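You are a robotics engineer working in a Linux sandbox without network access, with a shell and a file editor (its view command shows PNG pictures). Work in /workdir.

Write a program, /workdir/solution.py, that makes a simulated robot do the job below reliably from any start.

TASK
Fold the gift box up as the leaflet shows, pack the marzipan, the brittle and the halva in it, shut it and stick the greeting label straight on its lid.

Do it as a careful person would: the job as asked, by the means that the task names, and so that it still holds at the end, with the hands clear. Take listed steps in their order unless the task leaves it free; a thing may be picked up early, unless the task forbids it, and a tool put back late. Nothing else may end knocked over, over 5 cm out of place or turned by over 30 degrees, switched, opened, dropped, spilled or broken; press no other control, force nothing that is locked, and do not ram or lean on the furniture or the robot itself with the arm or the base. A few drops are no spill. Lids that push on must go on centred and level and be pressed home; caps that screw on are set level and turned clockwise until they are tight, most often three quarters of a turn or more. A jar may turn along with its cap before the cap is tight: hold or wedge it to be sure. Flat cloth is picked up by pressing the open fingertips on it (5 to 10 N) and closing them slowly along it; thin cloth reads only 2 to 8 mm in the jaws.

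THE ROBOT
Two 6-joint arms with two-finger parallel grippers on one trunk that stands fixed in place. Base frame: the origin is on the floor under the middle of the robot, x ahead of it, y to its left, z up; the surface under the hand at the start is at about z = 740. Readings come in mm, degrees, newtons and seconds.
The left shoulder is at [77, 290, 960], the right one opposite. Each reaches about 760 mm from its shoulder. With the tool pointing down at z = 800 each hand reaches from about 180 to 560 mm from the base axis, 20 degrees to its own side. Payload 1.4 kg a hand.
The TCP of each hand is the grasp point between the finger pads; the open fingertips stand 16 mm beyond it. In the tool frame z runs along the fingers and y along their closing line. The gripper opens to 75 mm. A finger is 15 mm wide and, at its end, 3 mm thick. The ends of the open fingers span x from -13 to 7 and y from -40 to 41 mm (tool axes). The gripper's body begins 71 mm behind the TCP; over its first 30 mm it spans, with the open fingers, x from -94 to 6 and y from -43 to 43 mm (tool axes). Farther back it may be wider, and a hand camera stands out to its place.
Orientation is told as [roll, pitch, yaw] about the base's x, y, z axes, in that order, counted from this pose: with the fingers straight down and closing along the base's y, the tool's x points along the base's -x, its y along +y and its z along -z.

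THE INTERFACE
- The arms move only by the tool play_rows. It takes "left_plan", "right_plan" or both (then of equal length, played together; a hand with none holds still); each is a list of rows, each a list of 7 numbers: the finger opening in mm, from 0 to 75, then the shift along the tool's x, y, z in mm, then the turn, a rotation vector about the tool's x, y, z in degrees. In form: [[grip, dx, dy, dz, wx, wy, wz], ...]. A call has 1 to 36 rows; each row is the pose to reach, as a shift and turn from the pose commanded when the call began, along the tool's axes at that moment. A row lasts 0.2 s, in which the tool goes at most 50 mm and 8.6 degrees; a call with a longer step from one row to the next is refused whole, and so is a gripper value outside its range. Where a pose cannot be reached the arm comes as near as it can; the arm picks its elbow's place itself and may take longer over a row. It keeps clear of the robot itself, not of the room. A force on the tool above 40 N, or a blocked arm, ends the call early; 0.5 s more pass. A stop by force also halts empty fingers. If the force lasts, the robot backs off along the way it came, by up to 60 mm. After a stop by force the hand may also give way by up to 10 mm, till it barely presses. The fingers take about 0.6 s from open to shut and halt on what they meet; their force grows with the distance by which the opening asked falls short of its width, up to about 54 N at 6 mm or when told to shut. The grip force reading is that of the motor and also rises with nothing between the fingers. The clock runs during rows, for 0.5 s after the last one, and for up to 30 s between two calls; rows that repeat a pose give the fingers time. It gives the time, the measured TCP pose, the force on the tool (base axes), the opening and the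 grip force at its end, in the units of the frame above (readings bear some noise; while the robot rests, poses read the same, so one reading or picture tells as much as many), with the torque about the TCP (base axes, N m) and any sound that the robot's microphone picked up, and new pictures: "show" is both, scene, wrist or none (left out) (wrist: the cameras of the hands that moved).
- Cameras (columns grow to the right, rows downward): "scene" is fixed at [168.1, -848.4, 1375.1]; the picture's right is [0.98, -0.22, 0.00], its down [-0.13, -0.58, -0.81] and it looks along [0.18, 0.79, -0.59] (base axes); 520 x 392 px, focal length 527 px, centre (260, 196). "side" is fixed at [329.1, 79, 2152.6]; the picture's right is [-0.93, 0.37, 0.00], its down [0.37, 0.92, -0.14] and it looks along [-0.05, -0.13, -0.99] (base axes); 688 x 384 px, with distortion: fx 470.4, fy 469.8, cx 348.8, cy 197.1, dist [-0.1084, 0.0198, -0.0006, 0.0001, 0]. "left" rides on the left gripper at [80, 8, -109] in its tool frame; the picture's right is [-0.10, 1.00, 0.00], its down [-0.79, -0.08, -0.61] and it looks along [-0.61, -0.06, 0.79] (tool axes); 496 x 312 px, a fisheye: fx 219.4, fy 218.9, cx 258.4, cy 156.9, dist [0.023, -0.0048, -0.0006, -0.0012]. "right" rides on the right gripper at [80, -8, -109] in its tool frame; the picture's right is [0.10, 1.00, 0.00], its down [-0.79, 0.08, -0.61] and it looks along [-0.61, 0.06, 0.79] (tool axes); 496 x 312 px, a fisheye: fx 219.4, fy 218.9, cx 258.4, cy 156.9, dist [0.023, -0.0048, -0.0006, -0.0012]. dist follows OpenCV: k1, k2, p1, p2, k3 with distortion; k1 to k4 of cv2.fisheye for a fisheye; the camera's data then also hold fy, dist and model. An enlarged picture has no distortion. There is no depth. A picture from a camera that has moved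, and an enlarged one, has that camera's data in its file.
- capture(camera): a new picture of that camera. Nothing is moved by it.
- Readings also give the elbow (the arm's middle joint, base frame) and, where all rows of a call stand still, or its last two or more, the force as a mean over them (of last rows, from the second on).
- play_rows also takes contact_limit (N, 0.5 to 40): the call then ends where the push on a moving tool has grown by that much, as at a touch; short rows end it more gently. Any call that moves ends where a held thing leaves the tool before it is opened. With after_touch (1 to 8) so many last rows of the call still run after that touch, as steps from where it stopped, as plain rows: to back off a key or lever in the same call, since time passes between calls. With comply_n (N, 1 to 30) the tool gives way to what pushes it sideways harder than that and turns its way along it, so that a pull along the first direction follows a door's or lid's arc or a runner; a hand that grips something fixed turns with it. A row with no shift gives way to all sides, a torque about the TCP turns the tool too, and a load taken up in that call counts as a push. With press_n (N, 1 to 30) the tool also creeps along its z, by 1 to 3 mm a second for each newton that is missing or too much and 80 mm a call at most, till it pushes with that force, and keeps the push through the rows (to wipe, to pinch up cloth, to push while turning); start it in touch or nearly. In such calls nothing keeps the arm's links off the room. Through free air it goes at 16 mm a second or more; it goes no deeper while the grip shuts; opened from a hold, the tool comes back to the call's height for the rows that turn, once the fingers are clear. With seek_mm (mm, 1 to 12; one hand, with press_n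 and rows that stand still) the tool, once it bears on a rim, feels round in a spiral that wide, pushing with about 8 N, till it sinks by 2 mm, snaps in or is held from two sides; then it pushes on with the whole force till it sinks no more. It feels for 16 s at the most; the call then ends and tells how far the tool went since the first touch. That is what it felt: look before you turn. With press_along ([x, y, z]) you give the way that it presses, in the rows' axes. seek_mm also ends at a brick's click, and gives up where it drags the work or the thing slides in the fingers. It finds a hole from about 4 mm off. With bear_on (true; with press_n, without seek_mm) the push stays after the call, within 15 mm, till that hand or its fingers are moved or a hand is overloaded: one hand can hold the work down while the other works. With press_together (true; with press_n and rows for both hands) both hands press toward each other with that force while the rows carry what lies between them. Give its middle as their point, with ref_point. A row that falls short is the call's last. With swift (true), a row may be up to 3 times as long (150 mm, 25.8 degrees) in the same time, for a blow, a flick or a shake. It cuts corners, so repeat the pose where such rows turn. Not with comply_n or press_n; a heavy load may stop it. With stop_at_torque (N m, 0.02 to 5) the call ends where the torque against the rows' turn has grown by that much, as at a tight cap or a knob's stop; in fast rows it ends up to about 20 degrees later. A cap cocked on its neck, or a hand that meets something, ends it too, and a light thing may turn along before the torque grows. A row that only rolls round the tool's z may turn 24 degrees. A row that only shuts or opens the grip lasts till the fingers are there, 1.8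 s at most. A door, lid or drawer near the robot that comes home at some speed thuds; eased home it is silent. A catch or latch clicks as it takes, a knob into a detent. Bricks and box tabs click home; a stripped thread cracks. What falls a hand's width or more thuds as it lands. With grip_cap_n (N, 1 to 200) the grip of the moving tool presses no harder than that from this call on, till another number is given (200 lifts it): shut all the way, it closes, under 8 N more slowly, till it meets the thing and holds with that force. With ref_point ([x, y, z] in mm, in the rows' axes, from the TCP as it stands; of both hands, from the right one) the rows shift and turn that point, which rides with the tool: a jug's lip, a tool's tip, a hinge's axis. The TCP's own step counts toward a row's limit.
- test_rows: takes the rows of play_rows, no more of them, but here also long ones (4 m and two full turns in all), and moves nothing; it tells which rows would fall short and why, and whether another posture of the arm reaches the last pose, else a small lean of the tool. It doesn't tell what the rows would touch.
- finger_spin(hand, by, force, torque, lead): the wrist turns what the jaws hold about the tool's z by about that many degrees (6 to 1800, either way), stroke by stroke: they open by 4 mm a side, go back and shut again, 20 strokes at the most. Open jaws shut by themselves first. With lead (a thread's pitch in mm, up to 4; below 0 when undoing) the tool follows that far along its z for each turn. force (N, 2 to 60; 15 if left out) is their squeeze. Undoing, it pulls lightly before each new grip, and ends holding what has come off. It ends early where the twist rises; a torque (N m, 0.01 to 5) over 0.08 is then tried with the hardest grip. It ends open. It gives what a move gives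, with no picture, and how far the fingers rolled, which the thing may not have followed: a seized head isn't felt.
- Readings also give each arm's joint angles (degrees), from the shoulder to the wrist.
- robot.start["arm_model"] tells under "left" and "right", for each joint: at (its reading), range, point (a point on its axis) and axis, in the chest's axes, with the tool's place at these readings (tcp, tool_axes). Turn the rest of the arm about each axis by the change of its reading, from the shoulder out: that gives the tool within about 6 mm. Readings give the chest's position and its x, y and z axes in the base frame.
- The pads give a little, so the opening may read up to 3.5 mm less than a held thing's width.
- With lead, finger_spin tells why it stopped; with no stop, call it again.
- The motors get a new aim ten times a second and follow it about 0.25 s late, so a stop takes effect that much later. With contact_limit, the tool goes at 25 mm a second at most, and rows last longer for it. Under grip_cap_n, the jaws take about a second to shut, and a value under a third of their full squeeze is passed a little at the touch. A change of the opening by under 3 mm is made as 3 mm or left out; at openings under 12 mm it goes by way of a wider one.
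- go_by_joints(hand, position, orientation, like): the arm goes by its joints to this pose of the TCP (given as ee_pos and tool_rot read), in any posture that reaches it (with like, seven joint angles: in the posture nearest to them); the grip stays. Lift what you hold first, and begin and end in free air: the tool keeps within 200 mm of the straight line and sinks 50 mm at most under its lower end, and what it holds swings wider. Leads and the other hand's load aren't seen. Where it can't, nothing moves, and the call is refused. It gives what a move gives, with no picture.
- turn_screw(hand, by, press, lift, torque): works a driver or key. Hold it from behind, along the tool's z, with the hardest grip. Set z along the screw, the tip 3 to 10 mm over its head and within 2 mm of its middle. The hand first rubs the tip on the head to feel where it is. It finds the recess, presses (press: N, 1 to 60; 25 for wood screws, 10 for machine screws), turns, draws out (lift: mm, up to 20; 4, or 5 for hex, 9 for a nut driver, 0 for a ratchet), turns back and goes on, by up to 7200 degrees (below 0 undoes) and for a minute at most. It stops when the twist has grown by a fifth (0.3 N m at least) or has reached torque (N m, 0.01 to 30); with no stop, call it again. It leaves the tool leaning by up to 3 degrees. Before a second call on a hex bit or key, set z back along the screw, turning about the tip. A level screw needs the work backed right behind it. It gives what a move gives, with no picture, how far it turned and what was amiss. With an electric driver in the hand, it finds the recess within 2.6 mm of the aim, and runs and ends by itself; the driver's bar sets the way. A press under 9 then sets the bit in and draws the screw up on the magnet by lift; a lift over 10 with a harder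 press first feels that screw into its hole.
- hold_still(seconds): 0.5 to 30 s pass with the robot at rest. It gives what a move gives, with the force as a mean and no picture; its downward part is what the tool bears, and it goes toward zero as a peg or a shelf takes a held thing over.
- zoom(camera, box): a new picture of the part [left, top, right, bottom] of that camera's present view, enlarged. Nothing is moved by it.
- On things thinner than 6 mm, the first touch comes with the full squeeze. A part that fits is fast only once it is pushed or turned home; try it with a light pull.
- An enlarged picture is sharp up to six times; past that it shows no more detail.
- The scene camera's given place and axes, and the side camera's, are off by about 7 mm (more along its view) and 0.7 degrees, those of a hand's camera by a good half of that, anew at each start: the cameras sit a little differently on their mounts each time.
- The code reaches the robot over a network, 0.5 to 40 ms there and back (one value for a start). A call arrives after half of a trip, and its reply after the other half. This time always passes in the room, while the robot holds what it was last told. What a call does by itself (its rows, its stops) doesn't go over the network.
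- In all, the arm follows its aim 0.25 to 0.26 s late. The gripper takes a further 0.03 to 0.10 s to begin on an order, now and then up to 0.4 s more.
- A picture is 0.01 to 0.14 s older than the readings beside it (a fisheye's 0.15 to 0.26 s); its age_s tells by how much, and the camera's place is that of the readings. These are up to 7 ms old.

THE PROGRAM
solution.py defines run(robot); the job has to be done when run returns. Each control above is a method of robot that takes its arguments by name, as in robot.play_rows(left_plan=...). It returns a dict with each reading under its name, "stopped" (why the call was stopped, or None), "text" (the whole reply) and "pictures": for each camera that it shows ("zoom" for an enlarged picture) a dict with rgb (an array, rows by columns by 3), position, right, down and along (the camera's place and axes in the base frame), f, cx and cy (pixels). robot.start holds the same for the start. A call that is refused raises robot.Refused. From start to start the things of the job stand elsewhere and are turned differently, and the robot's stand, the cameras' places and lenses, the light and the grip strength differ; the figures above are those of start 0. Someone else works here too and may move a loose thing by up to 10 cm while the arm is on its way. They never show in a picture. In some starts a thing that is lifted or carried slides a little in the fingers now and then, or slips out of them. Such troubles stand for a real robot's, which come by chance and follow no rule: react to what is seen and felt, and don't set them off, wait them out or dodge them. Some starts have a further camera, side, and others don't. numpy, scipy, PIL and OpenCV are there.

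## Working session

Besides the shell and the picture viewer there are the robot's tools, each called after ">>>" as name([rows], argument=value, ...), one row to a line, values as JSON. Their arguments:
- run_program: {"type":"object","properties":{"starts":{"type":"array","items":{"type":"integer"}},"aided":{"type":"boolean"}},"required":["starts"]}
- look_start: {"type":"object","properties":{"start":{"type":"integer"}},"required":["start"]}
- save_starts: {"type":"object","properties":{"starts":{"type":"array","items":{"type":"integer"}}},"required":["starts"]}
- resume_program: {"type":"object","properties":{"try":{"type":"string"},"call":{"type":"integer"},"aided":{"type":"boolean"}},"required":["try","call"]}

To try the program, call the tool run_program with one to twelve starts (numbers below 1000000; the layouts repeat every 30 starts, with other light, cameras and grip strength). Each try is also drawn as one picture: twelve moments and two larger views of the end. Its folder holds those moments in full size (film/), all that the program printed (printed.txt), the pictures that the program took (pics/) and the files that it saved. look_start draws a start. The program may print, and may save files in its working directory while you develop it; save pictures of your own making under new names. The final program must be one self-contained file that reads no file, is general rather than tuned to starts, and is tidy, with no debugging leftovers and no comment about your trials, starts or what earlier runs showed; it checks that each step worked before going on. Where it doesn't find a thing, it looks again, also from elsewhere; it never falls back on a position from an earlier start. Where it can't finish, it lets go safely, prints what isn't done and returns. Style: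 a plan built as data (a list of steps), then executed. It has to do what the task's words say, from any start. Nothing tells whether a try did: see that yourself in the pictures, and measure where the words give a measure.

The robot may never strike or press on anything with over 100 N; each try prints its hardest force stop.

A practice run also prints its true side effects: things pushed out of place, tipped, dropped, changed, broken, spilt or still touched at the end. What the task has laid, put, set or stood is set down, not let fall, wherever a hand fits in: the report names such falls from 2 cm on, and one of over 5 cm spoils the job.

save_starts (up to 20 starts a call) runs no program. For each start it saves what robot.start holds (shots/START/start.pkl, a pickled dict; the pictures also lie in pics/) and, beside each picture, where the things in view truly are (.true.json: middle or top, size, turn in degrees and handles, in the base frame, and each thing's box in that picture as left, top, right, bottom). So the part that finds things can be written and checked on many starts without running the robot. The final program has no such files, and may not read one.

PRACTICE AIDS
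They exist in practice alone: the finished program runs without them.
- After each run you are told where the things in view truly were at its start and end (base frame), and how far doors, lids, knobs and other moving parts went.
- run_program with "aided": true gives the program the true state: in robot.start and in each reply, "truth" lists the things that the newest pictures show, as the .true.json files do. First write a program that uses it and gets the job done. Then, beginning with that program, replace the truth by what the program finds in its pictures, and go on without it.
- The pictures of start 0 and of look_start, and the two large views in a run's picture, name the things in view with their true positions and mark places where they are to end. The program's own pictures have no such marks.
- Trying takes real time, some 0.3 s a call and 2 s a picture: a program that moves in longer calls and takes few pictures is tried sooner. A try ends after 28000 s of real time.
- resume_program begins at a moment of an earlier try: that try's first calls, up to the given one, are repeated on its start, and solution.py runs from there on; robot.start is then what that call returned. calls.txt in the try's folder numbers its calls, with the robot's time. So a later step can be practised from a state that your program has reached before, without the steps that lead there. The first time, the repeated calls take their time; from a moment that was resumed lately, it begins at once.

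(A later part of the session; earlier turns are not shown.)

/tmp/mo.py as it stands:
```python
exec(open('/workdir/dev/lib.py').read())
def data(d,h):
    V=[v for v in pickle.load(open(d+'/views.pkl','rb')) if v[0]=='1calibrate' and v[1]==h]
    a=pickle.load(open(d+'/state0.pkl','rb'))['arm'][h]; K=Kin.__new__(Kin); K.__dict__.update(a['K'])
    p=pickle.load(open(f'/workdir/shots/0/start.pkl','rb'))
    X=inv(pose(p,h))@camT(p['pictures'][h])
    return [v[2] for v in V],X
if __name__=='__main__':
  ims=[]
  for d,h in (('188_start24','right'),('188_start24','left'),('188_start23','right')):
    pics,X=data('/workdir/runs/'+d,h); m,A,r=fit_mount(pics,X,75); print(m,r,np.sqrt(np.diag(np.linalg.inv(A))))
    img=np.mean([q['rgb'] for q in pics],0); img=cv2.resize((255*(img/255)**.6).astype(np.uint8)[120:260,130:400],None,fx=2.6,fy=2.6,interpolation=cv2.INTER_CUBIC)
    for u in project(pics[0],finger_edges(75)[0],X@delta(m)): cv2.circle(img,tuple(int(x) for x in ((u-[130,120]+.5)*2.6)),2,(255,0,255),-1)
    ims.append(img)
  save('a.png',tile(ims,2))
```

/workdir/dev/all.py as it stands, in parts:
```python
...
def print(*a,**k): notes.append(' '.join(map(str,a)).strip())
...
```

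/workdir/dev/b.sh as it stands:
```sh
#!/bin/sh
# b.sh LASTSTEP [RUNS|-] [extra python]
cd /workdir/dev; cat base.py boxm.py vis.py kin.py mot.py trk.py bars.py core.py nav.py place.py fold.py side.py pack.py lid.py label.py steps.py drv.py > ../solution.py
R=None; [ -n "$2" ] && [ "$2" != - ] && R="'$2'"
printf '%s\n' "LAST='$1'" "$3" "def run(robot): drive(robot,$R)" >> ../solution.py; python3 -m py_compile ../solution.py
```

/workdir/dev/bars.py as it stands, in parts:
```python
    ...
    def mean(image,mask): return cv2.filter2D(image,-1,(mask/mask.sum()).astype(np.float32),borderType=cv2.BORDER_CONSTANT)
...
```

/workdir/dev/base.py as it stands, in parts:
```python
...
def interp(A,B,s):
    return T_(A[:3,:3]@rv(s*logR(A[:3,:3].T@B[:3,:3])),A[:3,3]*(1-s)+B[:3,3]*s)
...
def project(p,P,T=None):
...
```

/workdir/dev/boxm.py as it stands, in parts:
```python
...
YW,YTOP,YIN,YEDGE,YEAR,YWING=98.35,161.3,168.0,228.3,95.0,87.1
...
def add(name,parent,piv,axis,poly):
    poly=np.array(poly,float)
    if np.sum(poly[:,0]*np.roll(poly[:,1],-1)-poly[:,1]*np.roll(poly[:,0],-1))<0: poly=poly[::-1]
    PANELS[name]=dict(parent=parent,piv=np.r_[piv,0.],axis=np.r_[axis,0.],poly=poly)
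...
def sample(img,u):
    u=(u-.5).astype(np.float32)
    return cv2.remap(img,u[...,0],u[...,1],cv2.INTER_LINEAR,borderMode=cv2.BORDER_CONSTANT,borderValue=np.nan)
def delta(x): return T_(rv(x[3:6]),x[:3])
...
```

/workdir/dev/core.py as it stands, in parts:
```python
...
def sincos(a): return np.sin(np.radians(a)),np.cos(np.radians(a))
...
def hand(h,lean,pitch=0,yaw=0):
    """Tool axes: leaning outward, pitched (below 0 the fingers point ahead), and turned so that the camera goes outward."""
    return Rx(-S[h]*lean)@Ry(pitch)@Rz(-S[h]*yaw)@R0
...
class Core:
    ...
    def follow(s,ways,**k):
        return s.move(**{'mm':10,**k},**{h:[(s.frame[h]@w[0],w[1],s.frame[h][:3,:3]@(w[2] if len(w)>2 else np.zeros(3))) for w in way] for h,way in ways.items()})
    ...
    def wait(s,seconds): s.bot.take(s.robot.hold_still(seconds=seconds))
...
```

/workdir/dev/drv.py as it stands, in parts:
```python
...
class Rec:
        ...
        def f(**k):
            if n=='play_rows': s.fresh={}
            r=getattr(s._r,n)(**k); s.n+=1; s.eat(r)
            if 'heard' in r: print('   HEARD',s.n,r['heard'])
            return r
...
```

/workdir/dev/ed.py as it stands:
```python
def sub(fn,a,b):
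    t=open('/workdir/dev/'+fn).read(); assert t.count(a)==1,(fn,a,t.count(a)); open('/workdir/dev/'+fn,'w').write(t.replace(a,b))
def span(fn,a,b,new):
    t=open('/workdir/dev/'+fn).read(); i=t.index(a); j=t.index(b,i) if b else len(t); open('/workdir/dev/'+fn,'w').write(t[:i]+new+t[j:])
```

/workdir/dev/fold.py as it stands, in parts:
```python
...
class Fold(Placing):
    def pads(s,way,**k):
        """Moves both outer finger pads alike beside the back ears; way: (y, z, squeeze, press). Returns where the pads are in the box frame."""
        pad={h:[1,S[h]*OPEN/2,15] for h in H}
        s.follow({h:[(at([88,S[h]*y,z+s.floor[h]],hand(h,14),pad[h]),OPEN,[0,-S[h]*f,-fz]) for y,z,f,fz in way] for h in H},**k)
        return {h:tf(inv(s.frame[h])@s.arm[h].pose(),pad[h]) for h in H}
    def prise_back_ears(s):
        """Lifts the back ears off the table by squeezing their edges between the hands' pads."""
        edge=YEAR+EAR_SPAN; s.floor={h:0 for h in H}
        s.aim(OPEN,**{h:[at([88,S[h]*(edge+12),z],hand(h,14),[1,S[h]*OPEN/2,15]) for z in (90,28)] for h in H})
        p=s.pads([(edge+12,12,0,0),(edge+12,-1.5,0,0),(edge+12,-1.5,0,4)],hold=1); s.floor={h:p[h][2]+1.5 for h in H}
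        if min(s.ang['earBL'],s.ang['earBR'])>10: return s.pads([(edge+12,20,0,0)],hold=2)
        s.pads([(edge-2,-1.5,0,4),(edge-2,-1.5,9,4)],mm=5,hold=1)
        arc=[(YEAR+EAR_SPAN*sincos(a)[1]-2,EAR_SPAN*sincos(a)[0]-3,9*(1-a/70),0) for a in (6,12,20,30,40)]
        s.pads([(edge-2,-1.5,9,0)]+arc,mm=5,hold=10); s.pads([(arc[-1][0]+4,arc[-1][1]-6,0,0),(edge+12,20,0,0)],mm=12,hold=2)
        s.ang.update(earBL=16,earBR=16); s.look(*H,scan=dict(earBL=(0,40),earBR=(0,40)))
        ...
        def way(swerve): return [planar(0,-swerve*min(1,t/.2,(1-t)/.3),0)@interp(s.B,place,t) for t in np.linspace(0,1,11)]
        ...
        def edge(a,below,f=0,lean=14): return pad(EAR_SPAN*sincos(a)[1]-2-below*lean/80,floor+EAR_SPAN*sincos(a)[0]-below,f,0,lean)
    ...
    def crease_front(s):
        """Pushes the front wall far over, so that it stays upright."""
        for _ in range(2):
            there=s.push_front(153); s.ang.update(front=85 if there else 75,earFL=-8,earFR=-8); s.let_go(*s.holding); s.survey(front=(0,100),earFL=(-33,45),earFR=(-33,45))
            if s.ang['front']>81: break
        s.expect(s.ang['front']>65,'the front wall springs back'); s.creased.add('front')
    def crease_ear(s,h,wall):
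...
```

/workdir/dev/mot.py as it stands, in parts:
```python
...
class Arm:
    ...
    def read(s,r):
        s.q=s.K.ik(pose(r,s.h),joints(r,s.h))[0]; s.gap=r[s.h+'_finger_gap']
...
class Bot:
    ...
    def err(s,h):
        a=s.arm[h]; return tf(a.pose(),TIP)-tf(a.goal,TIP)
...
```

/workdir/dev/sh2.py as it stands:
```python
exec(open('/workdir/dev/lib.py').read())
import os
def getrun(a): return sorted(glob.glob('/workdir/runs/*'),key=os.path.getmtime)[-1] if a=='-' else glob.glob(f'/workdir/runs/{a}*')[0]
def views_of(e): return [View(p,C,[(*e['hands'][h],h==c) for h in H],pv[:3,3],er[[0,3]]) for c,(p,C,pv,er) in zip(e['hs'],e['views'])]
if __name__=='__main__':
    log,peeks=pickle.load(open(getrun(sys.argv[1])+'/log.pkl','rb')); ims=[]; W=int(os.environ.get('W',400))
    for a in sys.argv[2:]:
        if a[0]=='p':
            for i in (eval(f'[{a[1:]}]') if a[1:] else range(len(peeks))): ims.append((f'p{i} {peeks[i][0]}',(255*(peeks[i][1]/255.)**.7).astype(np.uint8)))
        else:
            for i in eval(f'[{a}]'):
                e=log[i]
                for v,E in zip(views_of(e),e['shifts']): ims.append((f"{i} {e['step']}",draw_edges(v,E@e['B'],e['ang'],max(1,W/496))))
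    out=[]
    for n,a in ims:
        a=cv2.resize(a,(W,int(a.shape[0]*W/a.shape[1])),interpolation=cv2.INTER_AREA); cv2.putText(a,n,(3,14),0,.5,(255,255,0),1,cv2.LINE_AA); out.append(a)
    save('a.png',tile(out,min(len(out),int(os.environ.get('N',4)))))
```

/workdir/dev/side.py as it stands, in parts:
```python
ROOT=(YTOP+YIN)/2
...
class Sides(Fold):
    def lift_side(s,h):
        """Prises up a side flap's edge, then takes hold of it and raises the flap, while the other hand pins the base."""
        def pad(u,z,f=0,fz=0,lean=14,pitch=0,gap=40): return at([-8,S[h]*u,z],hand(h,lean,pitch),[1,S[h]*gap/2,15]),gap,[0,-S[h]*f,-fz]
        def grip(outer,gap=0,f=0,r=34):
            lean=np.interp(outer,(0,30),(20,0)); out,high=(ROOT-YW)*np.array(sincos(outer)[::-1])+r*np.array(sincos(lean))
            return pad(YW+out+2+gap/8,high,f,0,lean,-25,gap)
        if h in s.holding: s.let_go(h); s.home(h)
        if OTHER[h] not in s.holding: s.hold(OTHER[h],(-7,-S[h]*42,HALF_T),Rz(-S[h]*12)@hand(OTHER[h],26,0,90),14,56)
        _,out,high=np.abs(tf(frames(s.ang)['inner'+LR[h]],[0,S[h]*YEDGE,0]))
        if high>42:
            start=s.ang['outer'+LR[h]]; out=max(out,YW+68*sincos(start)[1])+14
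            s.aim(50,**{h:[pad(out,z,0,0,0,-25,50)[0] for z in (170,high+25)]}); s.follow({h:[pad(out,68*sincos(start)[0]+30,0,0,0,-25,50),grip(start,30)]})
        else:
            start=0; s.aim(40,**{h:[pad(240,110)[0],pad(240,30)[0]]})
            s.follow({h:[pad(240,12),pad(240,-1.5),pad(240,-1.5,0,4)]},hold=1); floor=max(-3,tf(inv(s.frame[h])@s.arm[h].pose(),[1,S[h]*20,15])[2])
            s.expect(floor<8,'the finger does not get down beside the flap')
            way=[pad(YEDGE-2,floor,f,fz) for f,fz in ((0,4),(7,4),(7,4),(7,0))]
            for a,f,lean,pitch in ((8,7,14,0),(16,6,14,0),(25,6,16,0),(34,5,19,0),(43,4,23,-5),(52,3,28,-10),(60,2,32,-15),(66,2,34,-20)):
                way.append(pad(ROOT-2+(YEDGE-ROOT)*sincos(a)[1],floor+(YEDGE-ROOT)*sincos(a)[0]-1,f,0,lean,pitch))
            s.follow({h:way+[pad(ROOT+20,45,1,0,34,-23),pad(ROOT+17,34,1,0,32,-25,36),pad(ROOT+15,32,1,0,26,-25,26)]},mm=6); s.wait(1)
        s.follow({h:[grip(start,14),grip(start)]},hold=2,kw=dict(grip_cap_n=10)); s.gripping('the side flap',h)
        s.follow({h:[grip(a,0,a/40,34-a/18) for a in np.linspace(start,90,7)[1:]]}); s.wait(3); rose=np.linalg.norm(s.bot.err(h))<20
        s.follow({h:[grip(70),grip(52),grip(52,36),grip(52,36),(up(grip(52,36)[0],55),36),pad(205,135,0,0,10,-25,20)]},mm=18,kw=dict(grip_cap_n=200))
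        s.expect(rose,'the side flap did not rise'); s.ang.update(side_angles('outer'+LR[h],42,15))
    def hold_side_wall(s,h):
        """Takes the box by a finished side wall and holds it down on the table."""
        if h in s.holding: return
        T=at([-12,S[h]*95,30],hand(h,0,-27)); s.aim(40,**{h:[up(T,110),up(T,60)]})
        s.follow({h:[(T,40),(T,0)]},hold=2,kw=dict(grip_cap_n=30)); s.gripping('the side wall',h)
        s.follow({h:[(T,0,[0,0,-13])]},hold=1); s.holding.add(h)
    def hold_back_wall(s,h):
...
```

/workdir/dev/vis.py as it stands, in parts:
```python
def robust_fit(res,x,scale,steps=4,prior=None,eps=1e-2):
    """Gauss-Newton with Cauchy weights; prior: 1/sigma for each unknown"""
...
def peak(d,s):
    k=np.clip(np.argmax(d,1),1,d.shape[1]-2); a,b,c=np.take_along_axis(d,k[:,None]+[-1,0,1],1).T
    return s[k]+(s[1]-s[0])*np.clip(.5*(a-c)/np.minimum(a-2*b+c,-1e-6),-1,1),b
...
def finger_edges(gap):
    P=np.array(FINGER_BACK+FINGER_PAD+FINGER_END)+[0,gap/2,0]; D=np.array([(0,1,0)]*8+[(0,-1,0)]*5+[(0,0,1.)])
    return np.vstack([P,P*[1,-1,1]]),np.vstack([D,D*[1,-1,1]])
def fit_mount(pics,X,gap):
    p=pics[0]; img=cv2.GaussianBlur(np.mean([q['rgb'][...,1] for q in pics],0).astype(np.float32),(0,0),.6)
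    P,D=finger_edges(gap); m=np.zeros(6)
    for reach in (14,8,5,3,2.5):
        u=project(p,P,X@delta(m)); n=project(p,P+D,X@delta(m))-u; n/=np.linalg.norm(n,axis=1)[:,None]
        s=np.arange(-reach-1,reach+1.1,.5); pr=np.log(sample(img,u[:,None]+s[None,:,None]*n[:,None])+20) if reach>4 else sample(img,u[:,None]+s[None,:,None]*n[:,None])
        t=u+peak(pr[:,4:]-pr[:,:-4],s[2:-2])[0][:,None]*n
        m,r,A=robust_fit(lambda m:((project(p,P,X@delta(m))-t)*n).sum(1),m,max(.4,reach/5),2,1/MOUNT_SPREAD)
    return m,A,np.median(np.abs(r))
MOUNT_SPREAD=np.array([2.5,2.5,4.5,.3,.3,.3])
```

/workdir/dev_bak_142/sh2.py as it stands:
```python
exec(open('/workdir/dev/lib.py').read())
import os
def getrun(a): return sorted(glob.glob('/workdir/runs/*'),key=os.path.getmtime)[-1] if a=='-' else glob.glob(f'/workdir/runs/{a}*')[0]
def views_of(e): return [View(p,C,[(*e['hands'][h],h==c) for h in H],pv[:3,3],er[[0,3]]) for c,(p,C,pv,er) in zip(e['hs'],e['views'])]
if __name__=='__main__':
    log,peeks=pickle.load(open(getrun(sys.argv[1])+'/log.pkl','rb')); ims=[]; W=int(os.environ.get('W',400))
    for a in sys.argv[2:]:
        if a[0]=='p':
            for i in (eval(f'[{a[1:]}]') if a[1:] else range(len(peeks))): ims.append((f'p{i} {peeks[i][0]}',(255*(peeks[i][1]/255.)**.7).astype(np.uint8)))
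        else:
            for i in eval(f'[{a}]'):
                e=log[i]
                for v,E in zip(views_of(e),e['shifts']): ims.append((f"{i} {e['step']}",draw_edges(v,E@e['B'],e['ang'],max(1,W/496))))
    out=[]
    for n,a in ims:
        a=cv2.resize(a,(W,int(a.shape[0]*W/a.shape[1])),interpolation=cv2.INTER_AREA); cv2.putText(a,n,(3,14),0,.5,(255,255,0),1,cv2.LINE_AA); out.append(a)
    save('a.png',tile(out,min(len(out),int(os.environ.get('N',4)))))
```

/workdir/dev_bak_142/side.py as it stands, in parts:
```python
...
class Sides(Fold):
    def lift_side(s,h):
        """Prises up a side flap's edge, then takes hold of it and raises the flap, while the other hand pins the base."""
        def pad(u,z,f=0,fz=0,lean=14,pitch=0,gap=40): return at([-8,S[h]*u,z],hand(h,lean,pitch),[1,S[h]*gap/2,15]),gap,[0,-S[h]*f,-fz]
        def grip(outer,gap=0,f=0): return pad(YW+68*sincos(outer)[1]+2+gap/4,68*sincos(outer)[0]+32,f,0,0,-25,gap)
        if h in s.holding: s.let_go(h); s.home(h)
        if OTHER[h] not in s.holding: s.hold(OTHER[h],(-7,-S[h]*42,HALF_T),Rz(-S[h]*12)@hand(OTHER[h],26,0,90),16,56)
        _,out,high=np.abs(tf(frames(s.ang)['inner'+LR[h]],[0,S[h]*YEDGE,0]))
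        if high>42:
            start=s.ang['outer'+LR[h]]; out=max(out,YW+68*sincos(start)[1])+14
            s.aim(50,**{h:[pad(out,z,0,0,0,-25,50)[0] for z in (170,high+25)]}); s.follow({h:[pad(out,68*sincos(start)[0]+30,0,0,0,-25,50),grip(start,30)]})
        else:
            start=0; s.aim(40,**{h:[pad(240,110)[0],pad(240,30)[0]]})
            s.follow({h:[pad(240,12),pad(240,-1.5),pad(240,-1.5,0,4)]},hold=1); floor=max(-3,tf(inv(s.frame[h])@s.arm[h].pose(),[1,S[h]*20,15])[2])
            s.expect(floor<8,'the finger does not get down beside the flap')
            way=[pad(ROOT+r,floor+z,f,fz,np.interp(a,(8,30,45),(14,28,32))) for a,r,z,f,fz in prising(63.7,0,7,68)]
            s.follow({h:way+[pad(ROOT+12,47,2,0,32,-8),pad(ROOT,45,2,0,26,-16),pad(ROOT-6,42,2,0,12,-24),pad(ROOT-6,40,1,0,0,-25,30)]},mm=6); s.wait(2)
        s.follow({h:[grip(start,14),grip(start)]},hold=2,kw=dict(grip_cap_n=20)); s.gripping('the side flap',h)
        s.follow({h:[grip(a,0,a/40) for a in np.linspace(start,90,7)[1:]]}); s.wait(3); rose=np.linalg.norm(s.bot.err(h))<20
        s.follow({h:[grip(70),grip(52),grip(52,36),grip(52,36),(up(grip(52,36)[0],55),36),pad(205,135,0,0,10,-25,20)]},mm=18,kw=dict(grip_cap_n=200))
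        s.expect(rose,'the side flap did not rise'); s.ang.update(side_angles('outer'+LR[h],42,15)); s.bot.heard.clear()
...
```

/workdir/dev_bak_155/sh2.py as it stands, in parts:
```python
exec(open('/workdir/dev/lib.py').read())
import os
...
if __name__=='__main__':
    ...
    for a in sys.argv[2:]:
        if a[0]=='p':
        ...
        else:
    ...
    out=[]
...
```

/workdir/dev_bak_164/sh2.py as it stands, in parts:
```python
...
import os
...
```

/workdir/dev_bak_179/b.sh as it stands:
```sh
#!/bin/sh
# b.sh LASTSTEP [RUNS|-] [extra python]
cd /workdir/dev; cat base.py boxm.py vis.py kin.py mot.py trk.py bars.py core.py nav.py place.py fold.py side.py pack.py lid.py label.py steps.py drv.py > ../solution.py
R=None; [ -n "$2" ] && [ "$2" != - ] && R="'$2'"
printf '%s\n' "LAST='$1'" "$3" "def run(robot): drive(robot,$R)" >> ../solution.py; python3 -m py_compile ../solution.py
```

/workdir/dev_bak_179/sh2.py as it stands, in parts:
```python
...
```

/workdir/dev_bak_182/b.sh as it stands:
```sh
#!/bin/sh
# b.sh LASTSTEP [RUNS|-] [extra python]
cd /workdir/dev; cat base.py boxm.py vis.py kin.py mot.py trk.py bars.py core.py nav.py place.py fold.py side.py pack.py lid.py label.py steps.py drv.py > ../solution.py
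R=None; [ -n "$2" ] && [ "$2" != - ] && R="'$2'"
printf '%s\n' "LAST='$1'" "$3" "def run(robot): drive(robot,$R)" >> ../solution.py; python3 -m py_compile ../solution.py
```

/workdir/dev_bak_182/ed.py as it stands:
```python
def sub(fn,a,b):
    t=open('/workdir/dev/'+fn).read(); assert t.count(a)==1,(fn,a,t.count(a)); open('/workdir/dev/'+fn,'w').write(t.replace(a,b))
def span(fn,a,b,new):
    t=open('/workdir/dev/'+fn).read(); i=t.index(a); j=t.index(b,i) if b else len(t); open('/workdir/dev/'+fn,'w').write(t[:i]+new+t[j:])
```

```bash
cd /workdir; python3 - <<'E'
exec(open('/workdir/dev/ed.py').read())
span('vis.py',"def fit_mount","MOUNT_SPREAD=np",'''def fit_mount(pics,X,gap):
    p=pics[0]; img=cv2.GaussianBlur(np.mean([q['rgb'][...,1] for q in pics],0).astype(np.float32),(0,0),.6); P,D=finger_edges(gap)
    def fit(m):
        for reach in (14,8,5,4,3,3,2.5,2.5):
            u=project(p,P,X@delta(m)); n=project(p,P+D,X@delta(m))-u; n/=np.linalg.norm(n,axis=1)[:,None]
            s=np.arange(-reach-1,reach+1.1,.5); pr=sample(img,u[:,None]+s[None,:,None]*n[:,None])
            if reach>4: pr=np.log(pr+20)
            shift,step=peak(pr[:,4:]-pr[:,:-4],s[2:-2]); t=u+shift[:,None]*n
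            m,r,A=robust_fit(lambda m:((project(p,P,X@delta(m))-t)*n).sum(1),m,max(.4,reach/5),2,1/MOUNT_SPREAD)
        return (np.sqrt(np.maximum(step,0))/(1+r**2)).sum(),m,A
    return max((fit(np.array([0,y,z,0,0,0.])) for y,z in product((-3,0,3),(-9,0,9))),key=lambda f:f[0])[1:]
''')
E
cat > /tmp/mo2.py <<'E'
exec(open('/tmp/mo.py').read().split("if __name__")[0])
for d in sorted(glob.glob('/workdir/runs/18[0478]_*')):
    a=pickle.load(open(d+'/state1.pkl','rb'))['arm']; s=''
    for h in H:
        pics,X=data(d,h); m,A=fit_mount(pics,X,75); s+=f' {m[1]-a[h]["mount"][1]:.1f},{m[2]-a[h]["mount"][2]:.1f}'
    print(d[-2:],s,end=' |')
E
python3 /tmp/mo2.py
```

```text
12  0.3,0.6 -0.4,-1.2 |13  0.0,-0.2 -0.9,-0.9 |14  1.3,0.6 -0.4,-0.3 |t3  0.2,-0.1 -0.8,-0.7 |t5  1.2,-4.1 -0.9,-1.1 |t9  -1.3,-0.0 0.2,0.1 |t0  0.5,-0.0 0.1,-0.2 |t2  0.0,0.5 -0.2,-0.1 |43  0.4,0.2 -0.5,-0.6 |t6  -0.0,0.8 0.2,-0.2 |t7  -1.3,-0.6 -0.7,-0.1 |t8  0.6,0.8 -0.1,-0.6 |10  -0.9,-1.2 -0.1,-0.3 |11  0.5,0.4 -0.5,-0.9 |15  0.2,0.4 -0.0,0.2 |16  -0.3,0.5 0.8,0.7 |17  -0.3,-0.3 0.4,-0.1 |18  1.1,1.0 -0.5,-0.9 |19  0.1,-0.6 0.0,-0.8 |20  1.1,0.5 0.9,-0.3 |21  0.3,0.2 0.0,-0.8 |22  -0.6,-0.0 -0.4,-0.6 |23  0.4,-0.0 -1.0,-4.6 |24  0.4,1.2 5.6,-7.4 |
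```

```bash
cd /workdir; python3 - <<'E'
exec(open('/workdir/dev/ed.py').read())
sub('fold.py',"""        p=s.pads([(edge+12,12,0,0),(edge+12,-1.5,0,0),(edge+12,-1.5,0,4)],hold=1); s.floor={h:p[h][2]+1.5 for h in H}
""","""        for _ in range(2):
            p=s.pads([(edge+12,12,0,0),(edge+12,-1.5,0,0),(edge+12,-1.5,0,4)],hold=1); s.floor={h:p[h][2]+1.5 for h in H}
            if max(s.floor.values())<4: break
""")
E
dev/b.sh lift_side 188 'TSTEP=("26",); TRACE=(2,"outerL","topL","innerL"); TPEEK=dict(cam="left",size=70); LOUD=1; MAXT=0'
```

```text
(no output)
```

>>> resume_program(try="188_start22", call=261, aided=true)

```text
start 22: the program ran to its end; ended at 621 s after 120 calls; force stops 0; side effects: eid box right side is still touched; eid box right inner is still touched; picture: runs/191_start22/film.png
truly, at the start (base frame, mm): gift box middle [341.0, -159.0, 741.0], turned -71.0 degrees; marzipan middle [557.0, 341.0, 757.0], turned 153.0 degrees; gift box inside top [345.0, -158.0, 743.0], turned -71.0 degrees; brittle middle [525.0, 266.0, 756.0], turned 157.0 degrees; halva middle [493.0, 191.0, 757.0], turned 161.0 degrees; greeting label middle [448.0, -483.0, 815.0], turned -95.0 degrees; gift box front wall middle [253.0, -190.0, 741.0], turned to 0.0 degrees (shut 90.0, open 0.0); gift box left front ear middle [214.0, -74.0, 741.0], turned to -0.0 degrees (shut 90.0, open 0.0); gift box left outer wall middle [298.0, -36.0, 741.0], turned to 0.0 degrees (shut 90.0, open 0.0); gift box back wall middle [429.0, -129.0, 741.0], turned to -0.0 degrees (shut 90.0, open 0.0); gift box left wall top middle [286.0, -4.0, 741.0], turned to 0.0 degrees (shut 90.0, open 0.0); gift box right front ear middle [294.0, -305.0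, 741.0], turned to -0.0 degrees (shut 90.0, open 0.0); gift box right outer wall middle [384.0, -282.0, 741.0], turned to 0.0 degrees (shut 90.0, open 0.0); gift box left back ear middle [387.0, -13.0, 741.0], turned to 0.0 degrees (shut 90.0, open 0.0); gift box left inner wall middle [275.0, 29.0, 741.0], turned to 0.0 degrees (shut 90.0, open 0.0); gift box right wall top middle [395.0, -315.0, 741.0], turned to 0.0 degrees (shut 90.0, open 0.0)
truly, at the end (base frame, mm): gift box middle [364.0, -110.0, 741.0], turned -90.0 degrees; marzipan middle [557.0, 341.0, 757.0], turned 153.0 degrees; gift box inside top [368.0, -110.0, 743.0], turned -90.0 degrees; brittle middle [525.0, 266.0, 756.0], turned 157.0 degrees; halva middle [493.0, 191.0, 757.0], turned 161.0 degrees; greeting label middle [448.0, -483.0, 815.0], turned -95.0 degrees; gift box right front ear middle [330.0, -205.0, 771.0], turned to 89.9 degrees (shut 90.0, open 0.0); gift box right inner wall middle [364.0, -201.0, 774.0], turned to 99.0 degrees (shut 90.0, open 0.0); gift box right outer wall middle [364.0, -208.0, 773.0], turned to 90.4 degrees (shut 90.0, open 0.0); gift box right wall top middle [364.0, -204.0, 805.0], turned to 81.4 degrees (shut 90.0, open 0.0); gift box front wall middle [302.0, -110.0, 773.0], turned to 90.5 degrees (shut 90.0, open 0.0); gift box right lid wing middle [424.0, -220.0, 865.0], turned to 0.2 degrees (shut 90.0, open 0.0); gift box back wall middle [425.0, -110.0, 773.0], turned to 90.4 degrees (shut 90.0, open 0.0); gift box left lid wing middle [424.0, 1.0, 865.0], turned to 0.3 degrees (shut 90.0, open 0.0); gift box left inner wall middle [364.0, 88.0, 750.0], turned to 4.1 degrees (shut 90.0, open 0.0); gift box lid middle [424.0, -110.0, 864.0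], turned to 0.2 degrees (shut 90.0, open 0.0)
truly, parts that move: gift box front wall turns from 90 (shut) to 0 (open) degrees: 0 at the start, 0 to 146.1 on the way, 90.5 at the end; gift box left front ear turns from 90 (shut) to 0 (open) degrees: -0 at the start, -26.5 to 150 on the way, 86.6 at the end; gift box left outer wall turns from 90 (shut) to 0 (open) degrees: 0 at the start, -0.1 to 9.6 on the way, 0 at the end; gift box back wall turns from 90 (shut) to 0 (open) degrees: -0 at the start, -0 to 137.8 on the way, 90.4 at the end; gift box left wall top turns from 90 (shut) to 0 (open) degrees: 0 at the start, 0 to 30.8 on the way, 9.3 at the end; gift box right front ear turns from 90 (shut) to 0 (open) degrees: -0 at the start, -27.9 to 144.3 on the way, 89.9 at the end; gift box right outer wall turns from 90 (shut) to 0 (open) degrees: 0 at the start, -0.1 to 90.4 on the way, 90.4 at the end; gift box left back ear turns from 90 (shut) to 0 (open) degrees: 0 at the start, -2.4 to 143.7 on the way, 84.2 at the end
    0 362,-96,1,0  innerL=-0.0 outerL=0.1 topL=0.5 -13,225,2 e-5,4,-0 F-0,2,7 F-3,0,4
    2 362,-96,1,0  innerL=-0.0 outerL=0.1 topL=0.5 -12,225,2 e-4,5,-1 F2,1,8 F-3,0,5
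    0 362,-97,1,0  innerL=-0.0 outerL=0.0 topL=0.5 -12,205,2 e-4,-2,0 F-6,8,5 F-2,0,6
    2 363,-101,0,0  innerL=-0.0 outerL=0.2 topL=0.4 -10,200,4 e-2,-7,2 F6,2,-2 F-2,-1,6
    4 363,-101,0,0  innerL=3.1 outerL=3.4 topL=3.4 -8,200,18 e-0,-4,-1 F-1,7,-4 F-2,-2,6
    6 363,-101,0,0  innerL=7.4 outerL=6.9 topL=7.9 -10,195,37 e-2,-1,-2 F5,2,-2 F-1,-1,5
    8 363,-102,1,0  innerL=10.1 outerL=9.5 topL=10.7 -11,193,51 e-3,9,-5 F5,2,-0 F-1,-0,6
    10 363,-102,1,0  innerL=18.7 outerL=0.5 topL=30.3 -11,183,60 e-3,12,-6 F5,3,0 F-1,-2,6
    12 364,-106,0,0  innerL=5.0 outerL=-0.0 topL=10.3 -9,198,24 e-1,32,-18 F2,9,6 F-0,-3,8
    14 364,-109,0,0  innerL=5.4 outerL=-0.0 topL=11.6 -9,198,23 e-1,31,-14 F-6,12,3 F-2,-3,7
    0 364,-111,0,0  innerL=4.1 outerL=0.0 topL=9.3 -4,145,65 e4,-13,0 F-5,4,1 F-0,-3,6
    2 364,-110,0,0  outerL=0.0 -5,121,89 e3,-12,2 F-4,6,0 F-0,-3,8
    4 364,-110,0,0  outerL=0.0 -6,82,98 e2,-18,4 F-4,7,-1 F0,-3,6
   held 364,-110,0 BACK=90 earBL=84 earBR=90 earFL=87 earFR=90 front=90 innerR=99 outerR=90 topR=82 e1,-18,3 e-9,-15,-7
    0 364,-110,0,0  innerL=4.1 outerL=0.0 topL=9.3 -13,144,80 e-5,3,-5 F4,-6,-2 F-0,-3,7
    2 364,-110,0,0  outerL=0.0 topL=9.3 -9,127,83 e-1,-0,-2 F-4,6,1 F-1,-3,6
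    4 364,-110,0,0  innerL=4.1 -10,199,132 e-2,4,-4 F4,-4,1 F-1,-3,8
26 lift_side left @ 381 364,-110,0,0 OUTERL=42 EARFL=87 EARBL=84 back=90 earBR=90 earFR=90 front=90 innerL=4 innerR=99 outerR=90 topR=81
END 26lift_side 381 []
```

```bash
cd /workdir; W=400 N=4 python3 dev/sh2.py 191_start22 p5,6,7,8
```

```text
(no output)
```

View /workdir/v/a.png

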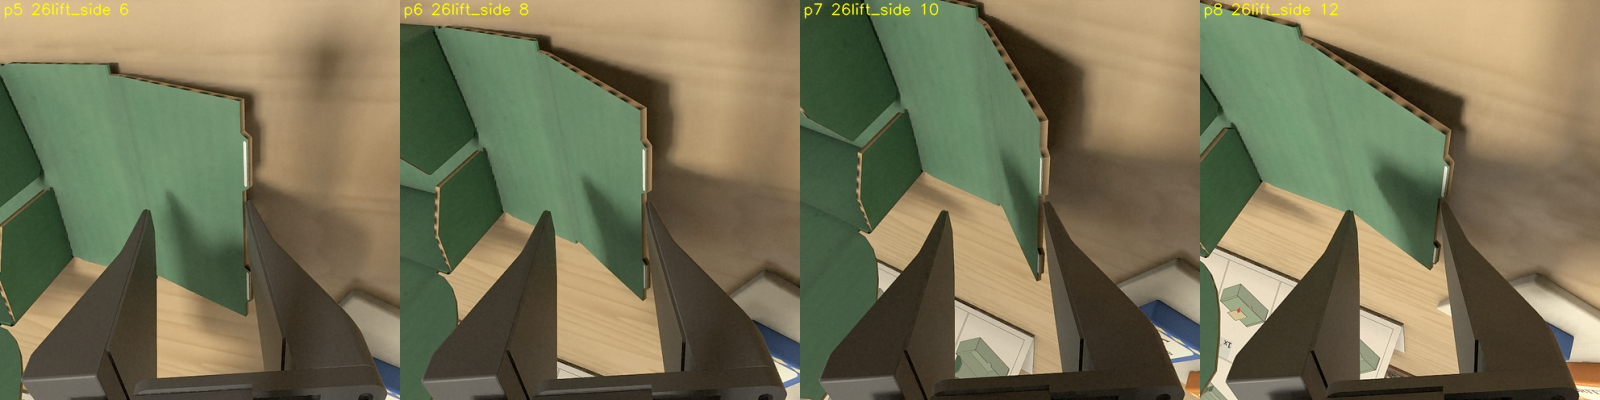

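```bash
cd /workdir; python3 - <<'E'
exec(open('/workdir/dev/ed.py').read())
span('side.py',"            way=[pad(YEDGE-2,floor,f,fz)","        s.follow({h:[grip(start,14)","""            way=[pad(YEDGE-2,floor,f,fz) for f,fz in ((0,4),(7,4),(7,4),(7,0))]+[edge(a,7.5-a/14) for a in range(8,63,9)]
            s.follow({h:way+way[-1:]*8+[pad(ROOT+58,floor+45,0,0,22,-5),pad(240,floor+25),pad(240,floor+3)]},mm=6)
            s.follow({h:[edge(a,2.5,14) for a in range(16,67,10)]+[pad(ROOT+17,34,1,0,32,-25,36),pad(ROOT+15,32,1,0,26,-25,26)]},mm=6); s.wait(1)
""")
sub('side.py',"        def grip(outer,gap=0","""        def edge(a,f,below=1):
            lean,pitch=(np.interp(a,(16,34,52,66),row) for row in ((14,19,28,34),(0,0,-10,-20))); rise,out=(YEDGE-ROOT)*np.array(sincos(a))
            return pad(ROOT-2+out-(below-1)*lean/55,floor+rise-below,f,0,lean,pitch)
        def grip(outer,gap=0""")
sub('side.py',"rose=np.linalg.norm(s.bot.err(h))<20","rose=np.linalg.norm(s.bot.err(h))<20 and s.arm[h].gap>.8")
sub('side.py',"[0,0,-13])]},hold=1); s.holding.add(h)","[0,0,-15])]},hold=1); s.holding.add(h)")
sub('side.py',"hand(OTHER[h],26,0,90),14,56)","hand(OTHER[h],26,0,90),16,56)")
E
dev/b.sh lift_side 188 'TSTEP=("26",); TRACE=(3,"outerL","topL","innerL"); LOUD=1; MAXT=0'
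```

```text
(no output)
```

>>> resume_program(try="188_start22", call=261, aided=true)

```text
start 22: the program ran to its end; ended at 626 s after 69 calls; force stops 0; side effects: eid box right side is still touched; eid box right inner is still touched; picture: runs/192_start22/film.png
truly, at the start (base frame, mm): gift box middle [341.0, -159.0, 741.0], turned -71.0 degrees; marzipan middle [557.0, 341.0, 757.0], turned 153.0 degrees; gift box inside top [345.0, -158.0, 743.0], turned -71.0 degrees; brittle middle [525.0, 266.0, 756.0], turned 157.0 degrees; halva middle [493.0, 191.0, 757.0], turned 161.0 degrees; greeting label middle [448.0, -483.0, 815.0], turned -95.0 degrees; gift box front wall middle [253.0, -190.0, 741.0], turned to 0.0 degrees (shut 90.0, open 0.0); gift box left front ear middle [214.0, -74.0, 741.0], turned to -0.0 degrees (shut 90.0, open 0.0); gift box left outer wall middle [298.0, -36.0, 741.0], turned to 0.0 degrees (shut 90.0, open 0.0); gift box back wall middle [429.0, -129.0, 741.0], turned to -0.0 degrees (shut 90.0, open 0.0); gift box left wall top middle [286.0, -4.0, 741.0], turned to 0.0 degrees (shut 90.0, open 0.0); gift box right front ear middle [294.0, -305.0, 741.0], turned to -0.0 degrees (shut 90.0, open 0.0); gift box right outer wall middle [384.0, -282.0, 741.0], turned to 0.0 degrees (shut 90.0, open 0.0); gift box left back ear middle [387.0, -13.0, 741.0], turned to 0.0 degrees (shut 90.0, open 0.0); gift box left inner wall middle [275.0, 29.0, 741.0], turned to 0.0 degrees (shut 90.0, open 0.0); gift box right wall top middle [395.0, -315.0, 741.0], turned to 0.0 degrees (shut 90.0, open 0.0)
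truly, at the end (base frame, mm): gift box middle [362.0, -100.0, 741.0], turned -89.0 degrees; marzipan middle [557.0, 341.0, 757.0], turned 153.0 degrees; gift box inside top [366.0, -100.0, 743.0], turned -89.0 degrees; brittle middle [525.0, 266.0, 756.0], turned 157.0 degrees; halva middle [493.0, 191.0, 757.0], turned 161.0 degrees; greeting label middle [448.0, -483.0, 815.0], turned -95.0 degrees; gift box right front ear middle [330.0, -195.0, 771.0], turned to 89.6 degrees (shut 90.0, open 0.0); gift box right inner wall middle [364.0, -192.0, 774.0], turned to 99.1 degrees (shut 90.0, open 0.0); gift box right outer wall middle [364.0, -198.0, 773.0], turned to 89.8 degrees (shut 90.0, open 0.0); gift box right wall top middle [364.0, -195.0, 805.0], turned to 81.3 degrees (shut 90.0, open 0.0); gift box right back ear middle [398.0, -194.0, 772.0], turned to 89.6 degrees (shut 90.0, open 0.0); gift box left inner wall middle [360.0, 60.0, 819.0], turned to 10.3 degrees (shut 90.0, open 0.0); gift box front wall middle [301.0, -100.0, 773.0], turned to 90.5 degrees (shut 90.0, open 0.0); gift box left wall top middle [360.0, 47.0, 787.0], turned to 15.7 degrees (shut 90.0, open 0.0); gift box right lid wing middle [425.0, -209.0, 865.0], turned to 0.2 degrees (shut 90.0, open 0.0); gift box left lid wing middle [422.0, 12.0, 865.0], turned to 0.3 degrees (shut 90.0, open 0.0)
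truly, parts that move: gift box front wall turns from 90 (shut) to 0 (open) degrees: 0 at the start, 0 to 90.6 on the way, 90.5 at the end; gift box left front ear turns from 90 (shut) to 0 (open) degrees: -0 at the start, -0 to 89.1 on the way, 87.3 at the end; gift box left outer wall turns from 90 (shut) to 0 (open) degrees: 0 at the start, 0 to 82 on the way, 50 at the end; gift box back wall turns from 90 (shut) to 0 (open) degrees: -0 at the start, -0 to 90.4 on the way, 90.4 at the end; gift box left wall top turns from 90 (shut) to 0 (open) degrees: 0 at the start, 0 to 33.5 on the way, 15.7 at the end; gift box right front ear turns from 90 (shut) to 0 (open) degrees: -0 at the start, -0 to 89.9 on the way, 89.6 at the end; gift box right outer wall turns from 90 (shut) to 0 (open) degrees: 0 at the start, 0 to 90.4 on the way, 89.8 at the end; gift box left back ear turns from 90 (shut) to 0 (open) degrees: 0 at the start, 0 to 89.1 on the way, 89.1 at the end
    0 362,-96,1,0  innerL=-0.0 outerL=0.1 topL=0.5 -11,206,3 e-3,-1,1 F-4,7,8 F-2,0,7
    3 363,-101,1,0  innerL=3.0 outerL=3.6 topL=3.3 -9,200,18 e-1,-4,-2 F-1,6,-4 F-2,-2,7
    6 363,-101,1,0  innerL=10.1 outerL=8.0 topL=10.7 -11,193,47 e-3,4,-2 F6,2,-1 F-1,-1,5
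    9 363,-102,1,0  innerL=20.0 outerL=-0.0 topL=28.9 -11,184,59 e-3,8,-4 F5,5,0 F-0,-3,5
    12 363,-102,1,0  innerL=20.2 outerL=-0.0 topL=29.1 -11,183,59 e-3,8,-4 F3,5,3 F-1,-1,5
    15 363,-102,1,0  innerL=20.5 outerL=-0.0 topL=29.1 -11,183,59 e-3,8,-4 F1,7,4 F-1,-1,6
    18 363,-102,1,0  innerL=6.1 outerL=0.3 topL=10.8 -8,220,25 e-0,-0,-2 F-6,2,0 F-1,-0,7
    21 363,-102,1,0  innerL=3.4 outerL=-0.0 topL=6.1 -12,223,3 e-4,2,-2 F0,1,4 F-1,-1,5
    0 363,-102,1,0  innerL=10.9 outerL=1.0 topL=17.3 -8,190,26 e0,-0,-2 F7,-1,-2 F-1,-1,7
    3 363,-102,1,0  innerL=19.6 outerL=6.2 topL=29.3 -10,167,52 e-3,3,-0 F5,3,-2 F-1,-1,5
    6 363,-102,1,0  innerL=16.4 outerL=9.5 topL=27.5 -7,167,36 e1,-0,-1 F-4,5,2 F-1,-2,6
    0 363,-99,0,1  innerL=17.8 outerL=42.4 topL=27.2 -6,142,77 e2,-5,-1 F-3,6,-2 F-1,-1,6
    3 363,-99,1,0  innerL=1.9 outerL=81.5 topL=8.1 -7,101,94 e0,0,-0 F-3,8,0 F-1,-1,5
   held 363,-100,1 FRONT=91 BACK=90 earBL=89 earBR=90 earFL=89 earFR=90 innerR=99 outerL=82 outerR=90 topL=8 topR=81 e0,-0,-0 e-9,-5,-6
    0 362,-100,1,0  innerL=11.1 outerL=50.0 topL=17.3 -9,132,83 e-2,4,-3 F-4,6,0 F-0,-0,5
    3 362,-100,1,0  innerL=10.3 topL=15.7 -10,200,132 e-3,5,-4 F5,-3,1 F1,-0,5
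26 lift_side left @ 330 362,-100,1,0 BACK=90 OUTERL=42 EARFL=87 EARBL=84 earBR=90 earFR=90 front=90 innerL=10 innerR=99 outerR=90 topL=16 topR=81
END 26lift_side 330 []
```

```bash
cd /workdir; cp -r dev dev_bak_192; dev/b.sh end - 'MAXT=4; PEEK=0'; cat dev/pack.py
```

```text
SLOT=dict(marzipan=(56,-13),brittle=(-51,13),halva=(5,0))
SWEET_GRIP=12; CAMERA=(80,0,-109)
class Pack(Sides):
    def refit(s,v,name,least):
        """Looks for a sweet in a picture, first where it was last seen. Returns how far it is from there."""
        old=s.sweets[name]
        def fit(T):
            T,share,shown=fit_block(v,name,T,(12,12,5,.01,.01,10)); return T@planar(0,0,180*(T[:3,0]@old[:3,0]<0)),share*shown
        T,score=fit(old)
        if score<.6:
            other,_=find_block(v,name,BOARD_Z-3,(old[0,3]-180,old[0,3]+180),(old[1,3]-180,old[1,3]+180))
            if other is not None: T,score=max((T,score),fit(other),key=lambda f:f[1])
        if least<.5: print('   spot',name,f'{score:.2f}',ints(T[:3,3]-old[:3,3]),'e',ints(s.bot.err('left')))
        if score<least: return np.inf
        s.sweets[name]=T; return np.linalg.norm(T[:2,3]-old[:2,3])+np.linalg.norm(logR(T[:3,:3]@old[:3,:3].T))
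    def spot(s,name):
        """Looks for a sweet and its neighbours with the left hand's camera. Returns how far it is from where it was last seen."""
        v=s.view('left')
        return {n:s.refit(v,n,.42 if n==name else .6) for n in s.sweets}[name]
    def finger_room(s,name,turn,width):
        """How far from a sweet's two sides the fingers may come down without meeting its neighbours."""
        x,y,_=tf(inv(s.sweets[name]@planar(0,0,turn)),np.vstack([(np.full(3,1e4))]+[rectangle(T,*SIZE[n][:2]) for n,T in s.sweets.items() if n!=name])).T
        return np.array([np.clip(((side*y)[(np.abs(x)<34)&(side*y>0)].min(initial=99)-width/2-6)/2,1,14) for side in (1,-1)])
    def sweet_grip(s,name):
        """The best way for the left hand to take a sweet, in the sweet's frame; the width between the jaws; their opening; and whether it can be packed so."""
        options=[]; size=SIZE[name]; place=s.sweets[name]
        for turn,pitch in product((0,180,90,270)[:4 if size[0]<OPEN-12 else 2],(-32,-22,-42,-10,2,14)):
            width=size[turn%180==0]; room=np.minimum(s.finger_room(name,turn,width),(OPEN-width)/2)
            for lean in (0,-7,7,-13,13):
                G=planar(0,0,turn)@at([-4,(room[0]-room[1])/2,3.5+abs(lean)*.25],hand('left',lean,pitch)); T=place@G; fit=turn%180==0 and pitch<-20
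                strain=s.strain('left',T,up(T,60))+2*max(0,min(165-tf(T,CAMERA)[0],440-tf(T,CAMERA)[1]))+1.5*max(0,48-s.posture('left',T)[0][2])
                cost=1.5*abs(lean)+abs(pitch+32)*.4+strain+3*max(0,25-s.room([up(T,40)],60)[0])+25*(not fit)+turn%180/6+12*max(0,5-room.min())
                options.append((cost,len(options),G,width,width+room.sum(),fit))
                if strain<1: break
        return min(options)[2:]
    def shut(s,h,force):
        """Closes the jaws with no more than this force, and waits till they have come to rest."""
        s.move(hold=2,kw=dict(grip_cap_n=force),**{h:(s.arm[h].goal,0)})
        for _ in range(8):
            gap=s.arm[h].gap; s.bot.take(s.robot.hold_still(seconds=.5))
            if gap-s.arm[h].gap<.4: break
    def trimmed(s,h,T):
        """The pose to ask for so as to get to T, given how the hand now lies off its aim."""
        return T_(np.eye(3),-np.clip(s.bot.err(h),-7,7))@T
    def reach(s,h,T,aim=None):
        """Goes to a pose by way of this aim, and again if the hand comes to rest too far from it. Returns whether it got there."""
        for goal in (T if aim is None else aim,T,T):
            s.move(mm=10 if aim is None else 4,hold=2,**{h:goal}); miss=tf(s.arm[h].pose(),TIP)-tf(T,TIP); print('   reach',ints(miss))
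            if np.linalg.norm(miss)<(9 if aim is None else 6): return True
        return np.linalg.norm(miss)<9
    def grasp(s,name):
        """Takes a sweet up from where it lies. Returns whether it can be packed as it is held."""
        h='left'
        for _ in range(6):
            G,width,gap,fit=s.sweet_grip(name); s.travel(h,up(s.sweets[name]@G,80),gap); off=s.spot(name)
            if off==np.inf: s.sweets|=s.hunt(name)
            if off>40: continue
            G,width,gap,fit=s.sweet_grip(name); s.travel(h,up(s.sweets[name]@G,60),gap); s.reach(h,up(s.sweets[name]@G,38))
            if s.spot(name)<10 and s.reach(h,s.sweets[name]@G,s.trimmed(h,s.sweets[name]@G)): break
            s.move(**{h:up(s.arm[h].goal,40)})
        else: raise Trouble('the hand does not get to the %s'%name)
        T=up(s.arm[h].goal,max(0,s.bot.err(h)[2])); s.move(hold=1,**{h:(T,min(gap,width+14))}); s.shut(h,SWEET_GRIP); print('   gap',s.arm[h].gap,ints(R2rpy(G[:3,:3])),fit,round(gap))
        s.expect(abs(s.arm[h].gap-width)<5,'the %s is not in the jaws'%name)
        held=inv(s.arm[h].pose())@s.sweets.pop(name); middle=tf(held,[0,0,SIZE[name][2]/2])*[1,0,1]
        across=held[:3,np.argmax(np.abs(held[1,:3]))]; square=rv(np.degrees(np.cross(across,[0,np.sign(across[1]),0])))
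        s.bot.carrying[h]=name,at(middle,square@held[:3,:3],[0,0,SIZE[name][2]/2]); s.move(mm=12,**{h:up(T,35)})
        return fit
    def lower(s,h,T):
        """Sets the carried sweet down, the hand going straight down to this pose."""
        s.move(mm=12,hold=2,**{h:up(T,70)}); T=s.trimmed(h,T)
        s.move(mm=12,**{h:[up(T,60),up(T,14)]}); s.move(mm=5,hold=2,**{h:(T,0,[0,0,-1])}); _,held=s.bot.carrying.pop(h); s.wait(.5)
        return s.arm[h].pose()@held
    def pick(s,name):
        """Takes a sweet. One that lies awkwardly is first laid beside the box, and taken again from there."""
        h='left'
        if h in s.bot.carrying or s.grasp(name): return
        held=s.bot.carrying[h][1]; T=min((s.frame[h]@planar(-15,182,turn,-HALF_T)@inv(held) for turn in (0,180)),key=lambda T:s.strain(h,T))
        s.travel(h,up(T,80),0,[slab(held,*SIZE[name][:2])],mm=25); T=s.lower(h,T); s.sweets[name]=planar(*T[:2,3],yaw_of(T),TABLE); s.release(h); s.grasp(name)
    def check_load(s):
        """Feels whether a carried sweet is still in the jaws. If not, it is to be sought below the hand."""
        for h,(name,held) in list(s.bot.carrying.items()):
            s.shut(h,SWEET_GRIP); T=s.arm[h].pose()@held
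            if s.arm[h].gap<SIZE[name][1]-6: s.sweets[name]=planar(*T[:2,3],yaw_of(T),BOARD_Z); s.bot.carrying.clear()
    def release(s,h):
        T=s.arm[h].goal; s.move(hold=3,kw=dict(grip_cap_n=200),**{h:(T,min(OPEN,s.arm[h].gap+8))}); s.move(mm=15,hold=2,**{h:[back_off(T,25),up(back_off(T,60),50)]})
    def pack(s,name):
        h='left'; length,width,height=SIZE[name]; y,lean=SLOT[name]; held=s.bot.carrying[h][1]
        if name=='halva': y=(s.packed['marzipan']-SIZE['marzipan'][1]/2+s.packed['brittle']+SIZE['brittle'][1]/2)/2
        def seat(held):
            R=hand(h,lean,-32); foot=tf(T_(R,[0,0,0])@held,corners((-length/2,-width/2,0),(length/2,width/2,0)))
            T=T_(R,[5,y,HALF_T]-np.r_[foot.mean(0)[:2],foot[:,2].min()]); T[0,3]-=max(0,tf(T,TIP)[0]-4)
            return T
        s.travel(h,s.frame[h]@planar(-25,0,0,100)@seat(held),0,[slab(held,length,width)],mm=25); s.look(h)
        s.expect(abs(s.arm[h].gap-width)<5,'the %s has slipped out'%name)
        T,share,shown=fit_block(s.view(h),name,s.arm[h].pose()@held,(4,1,3,.5,4,2),(10,6,4,3)); print('   in hand',f'{share:.2f}',ints((inv(s.arm[h].pose()@held)@T)[:3,3]),ints(logR((inv(s.arm[h].pose()@held)@T)[:3,:3])))
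        if share>.55: held=inv(s.arm[h].pose())@T
        T=s.frame[h]@seat(held); s.bot.carrying[h]=name,held; s.move(mm=12,**{h:up(T,95)})
        s.packed[name]=(inv(s.frame[h])@s.lower(h,T))[1,3]; s.release(h); s.lies(name)
```

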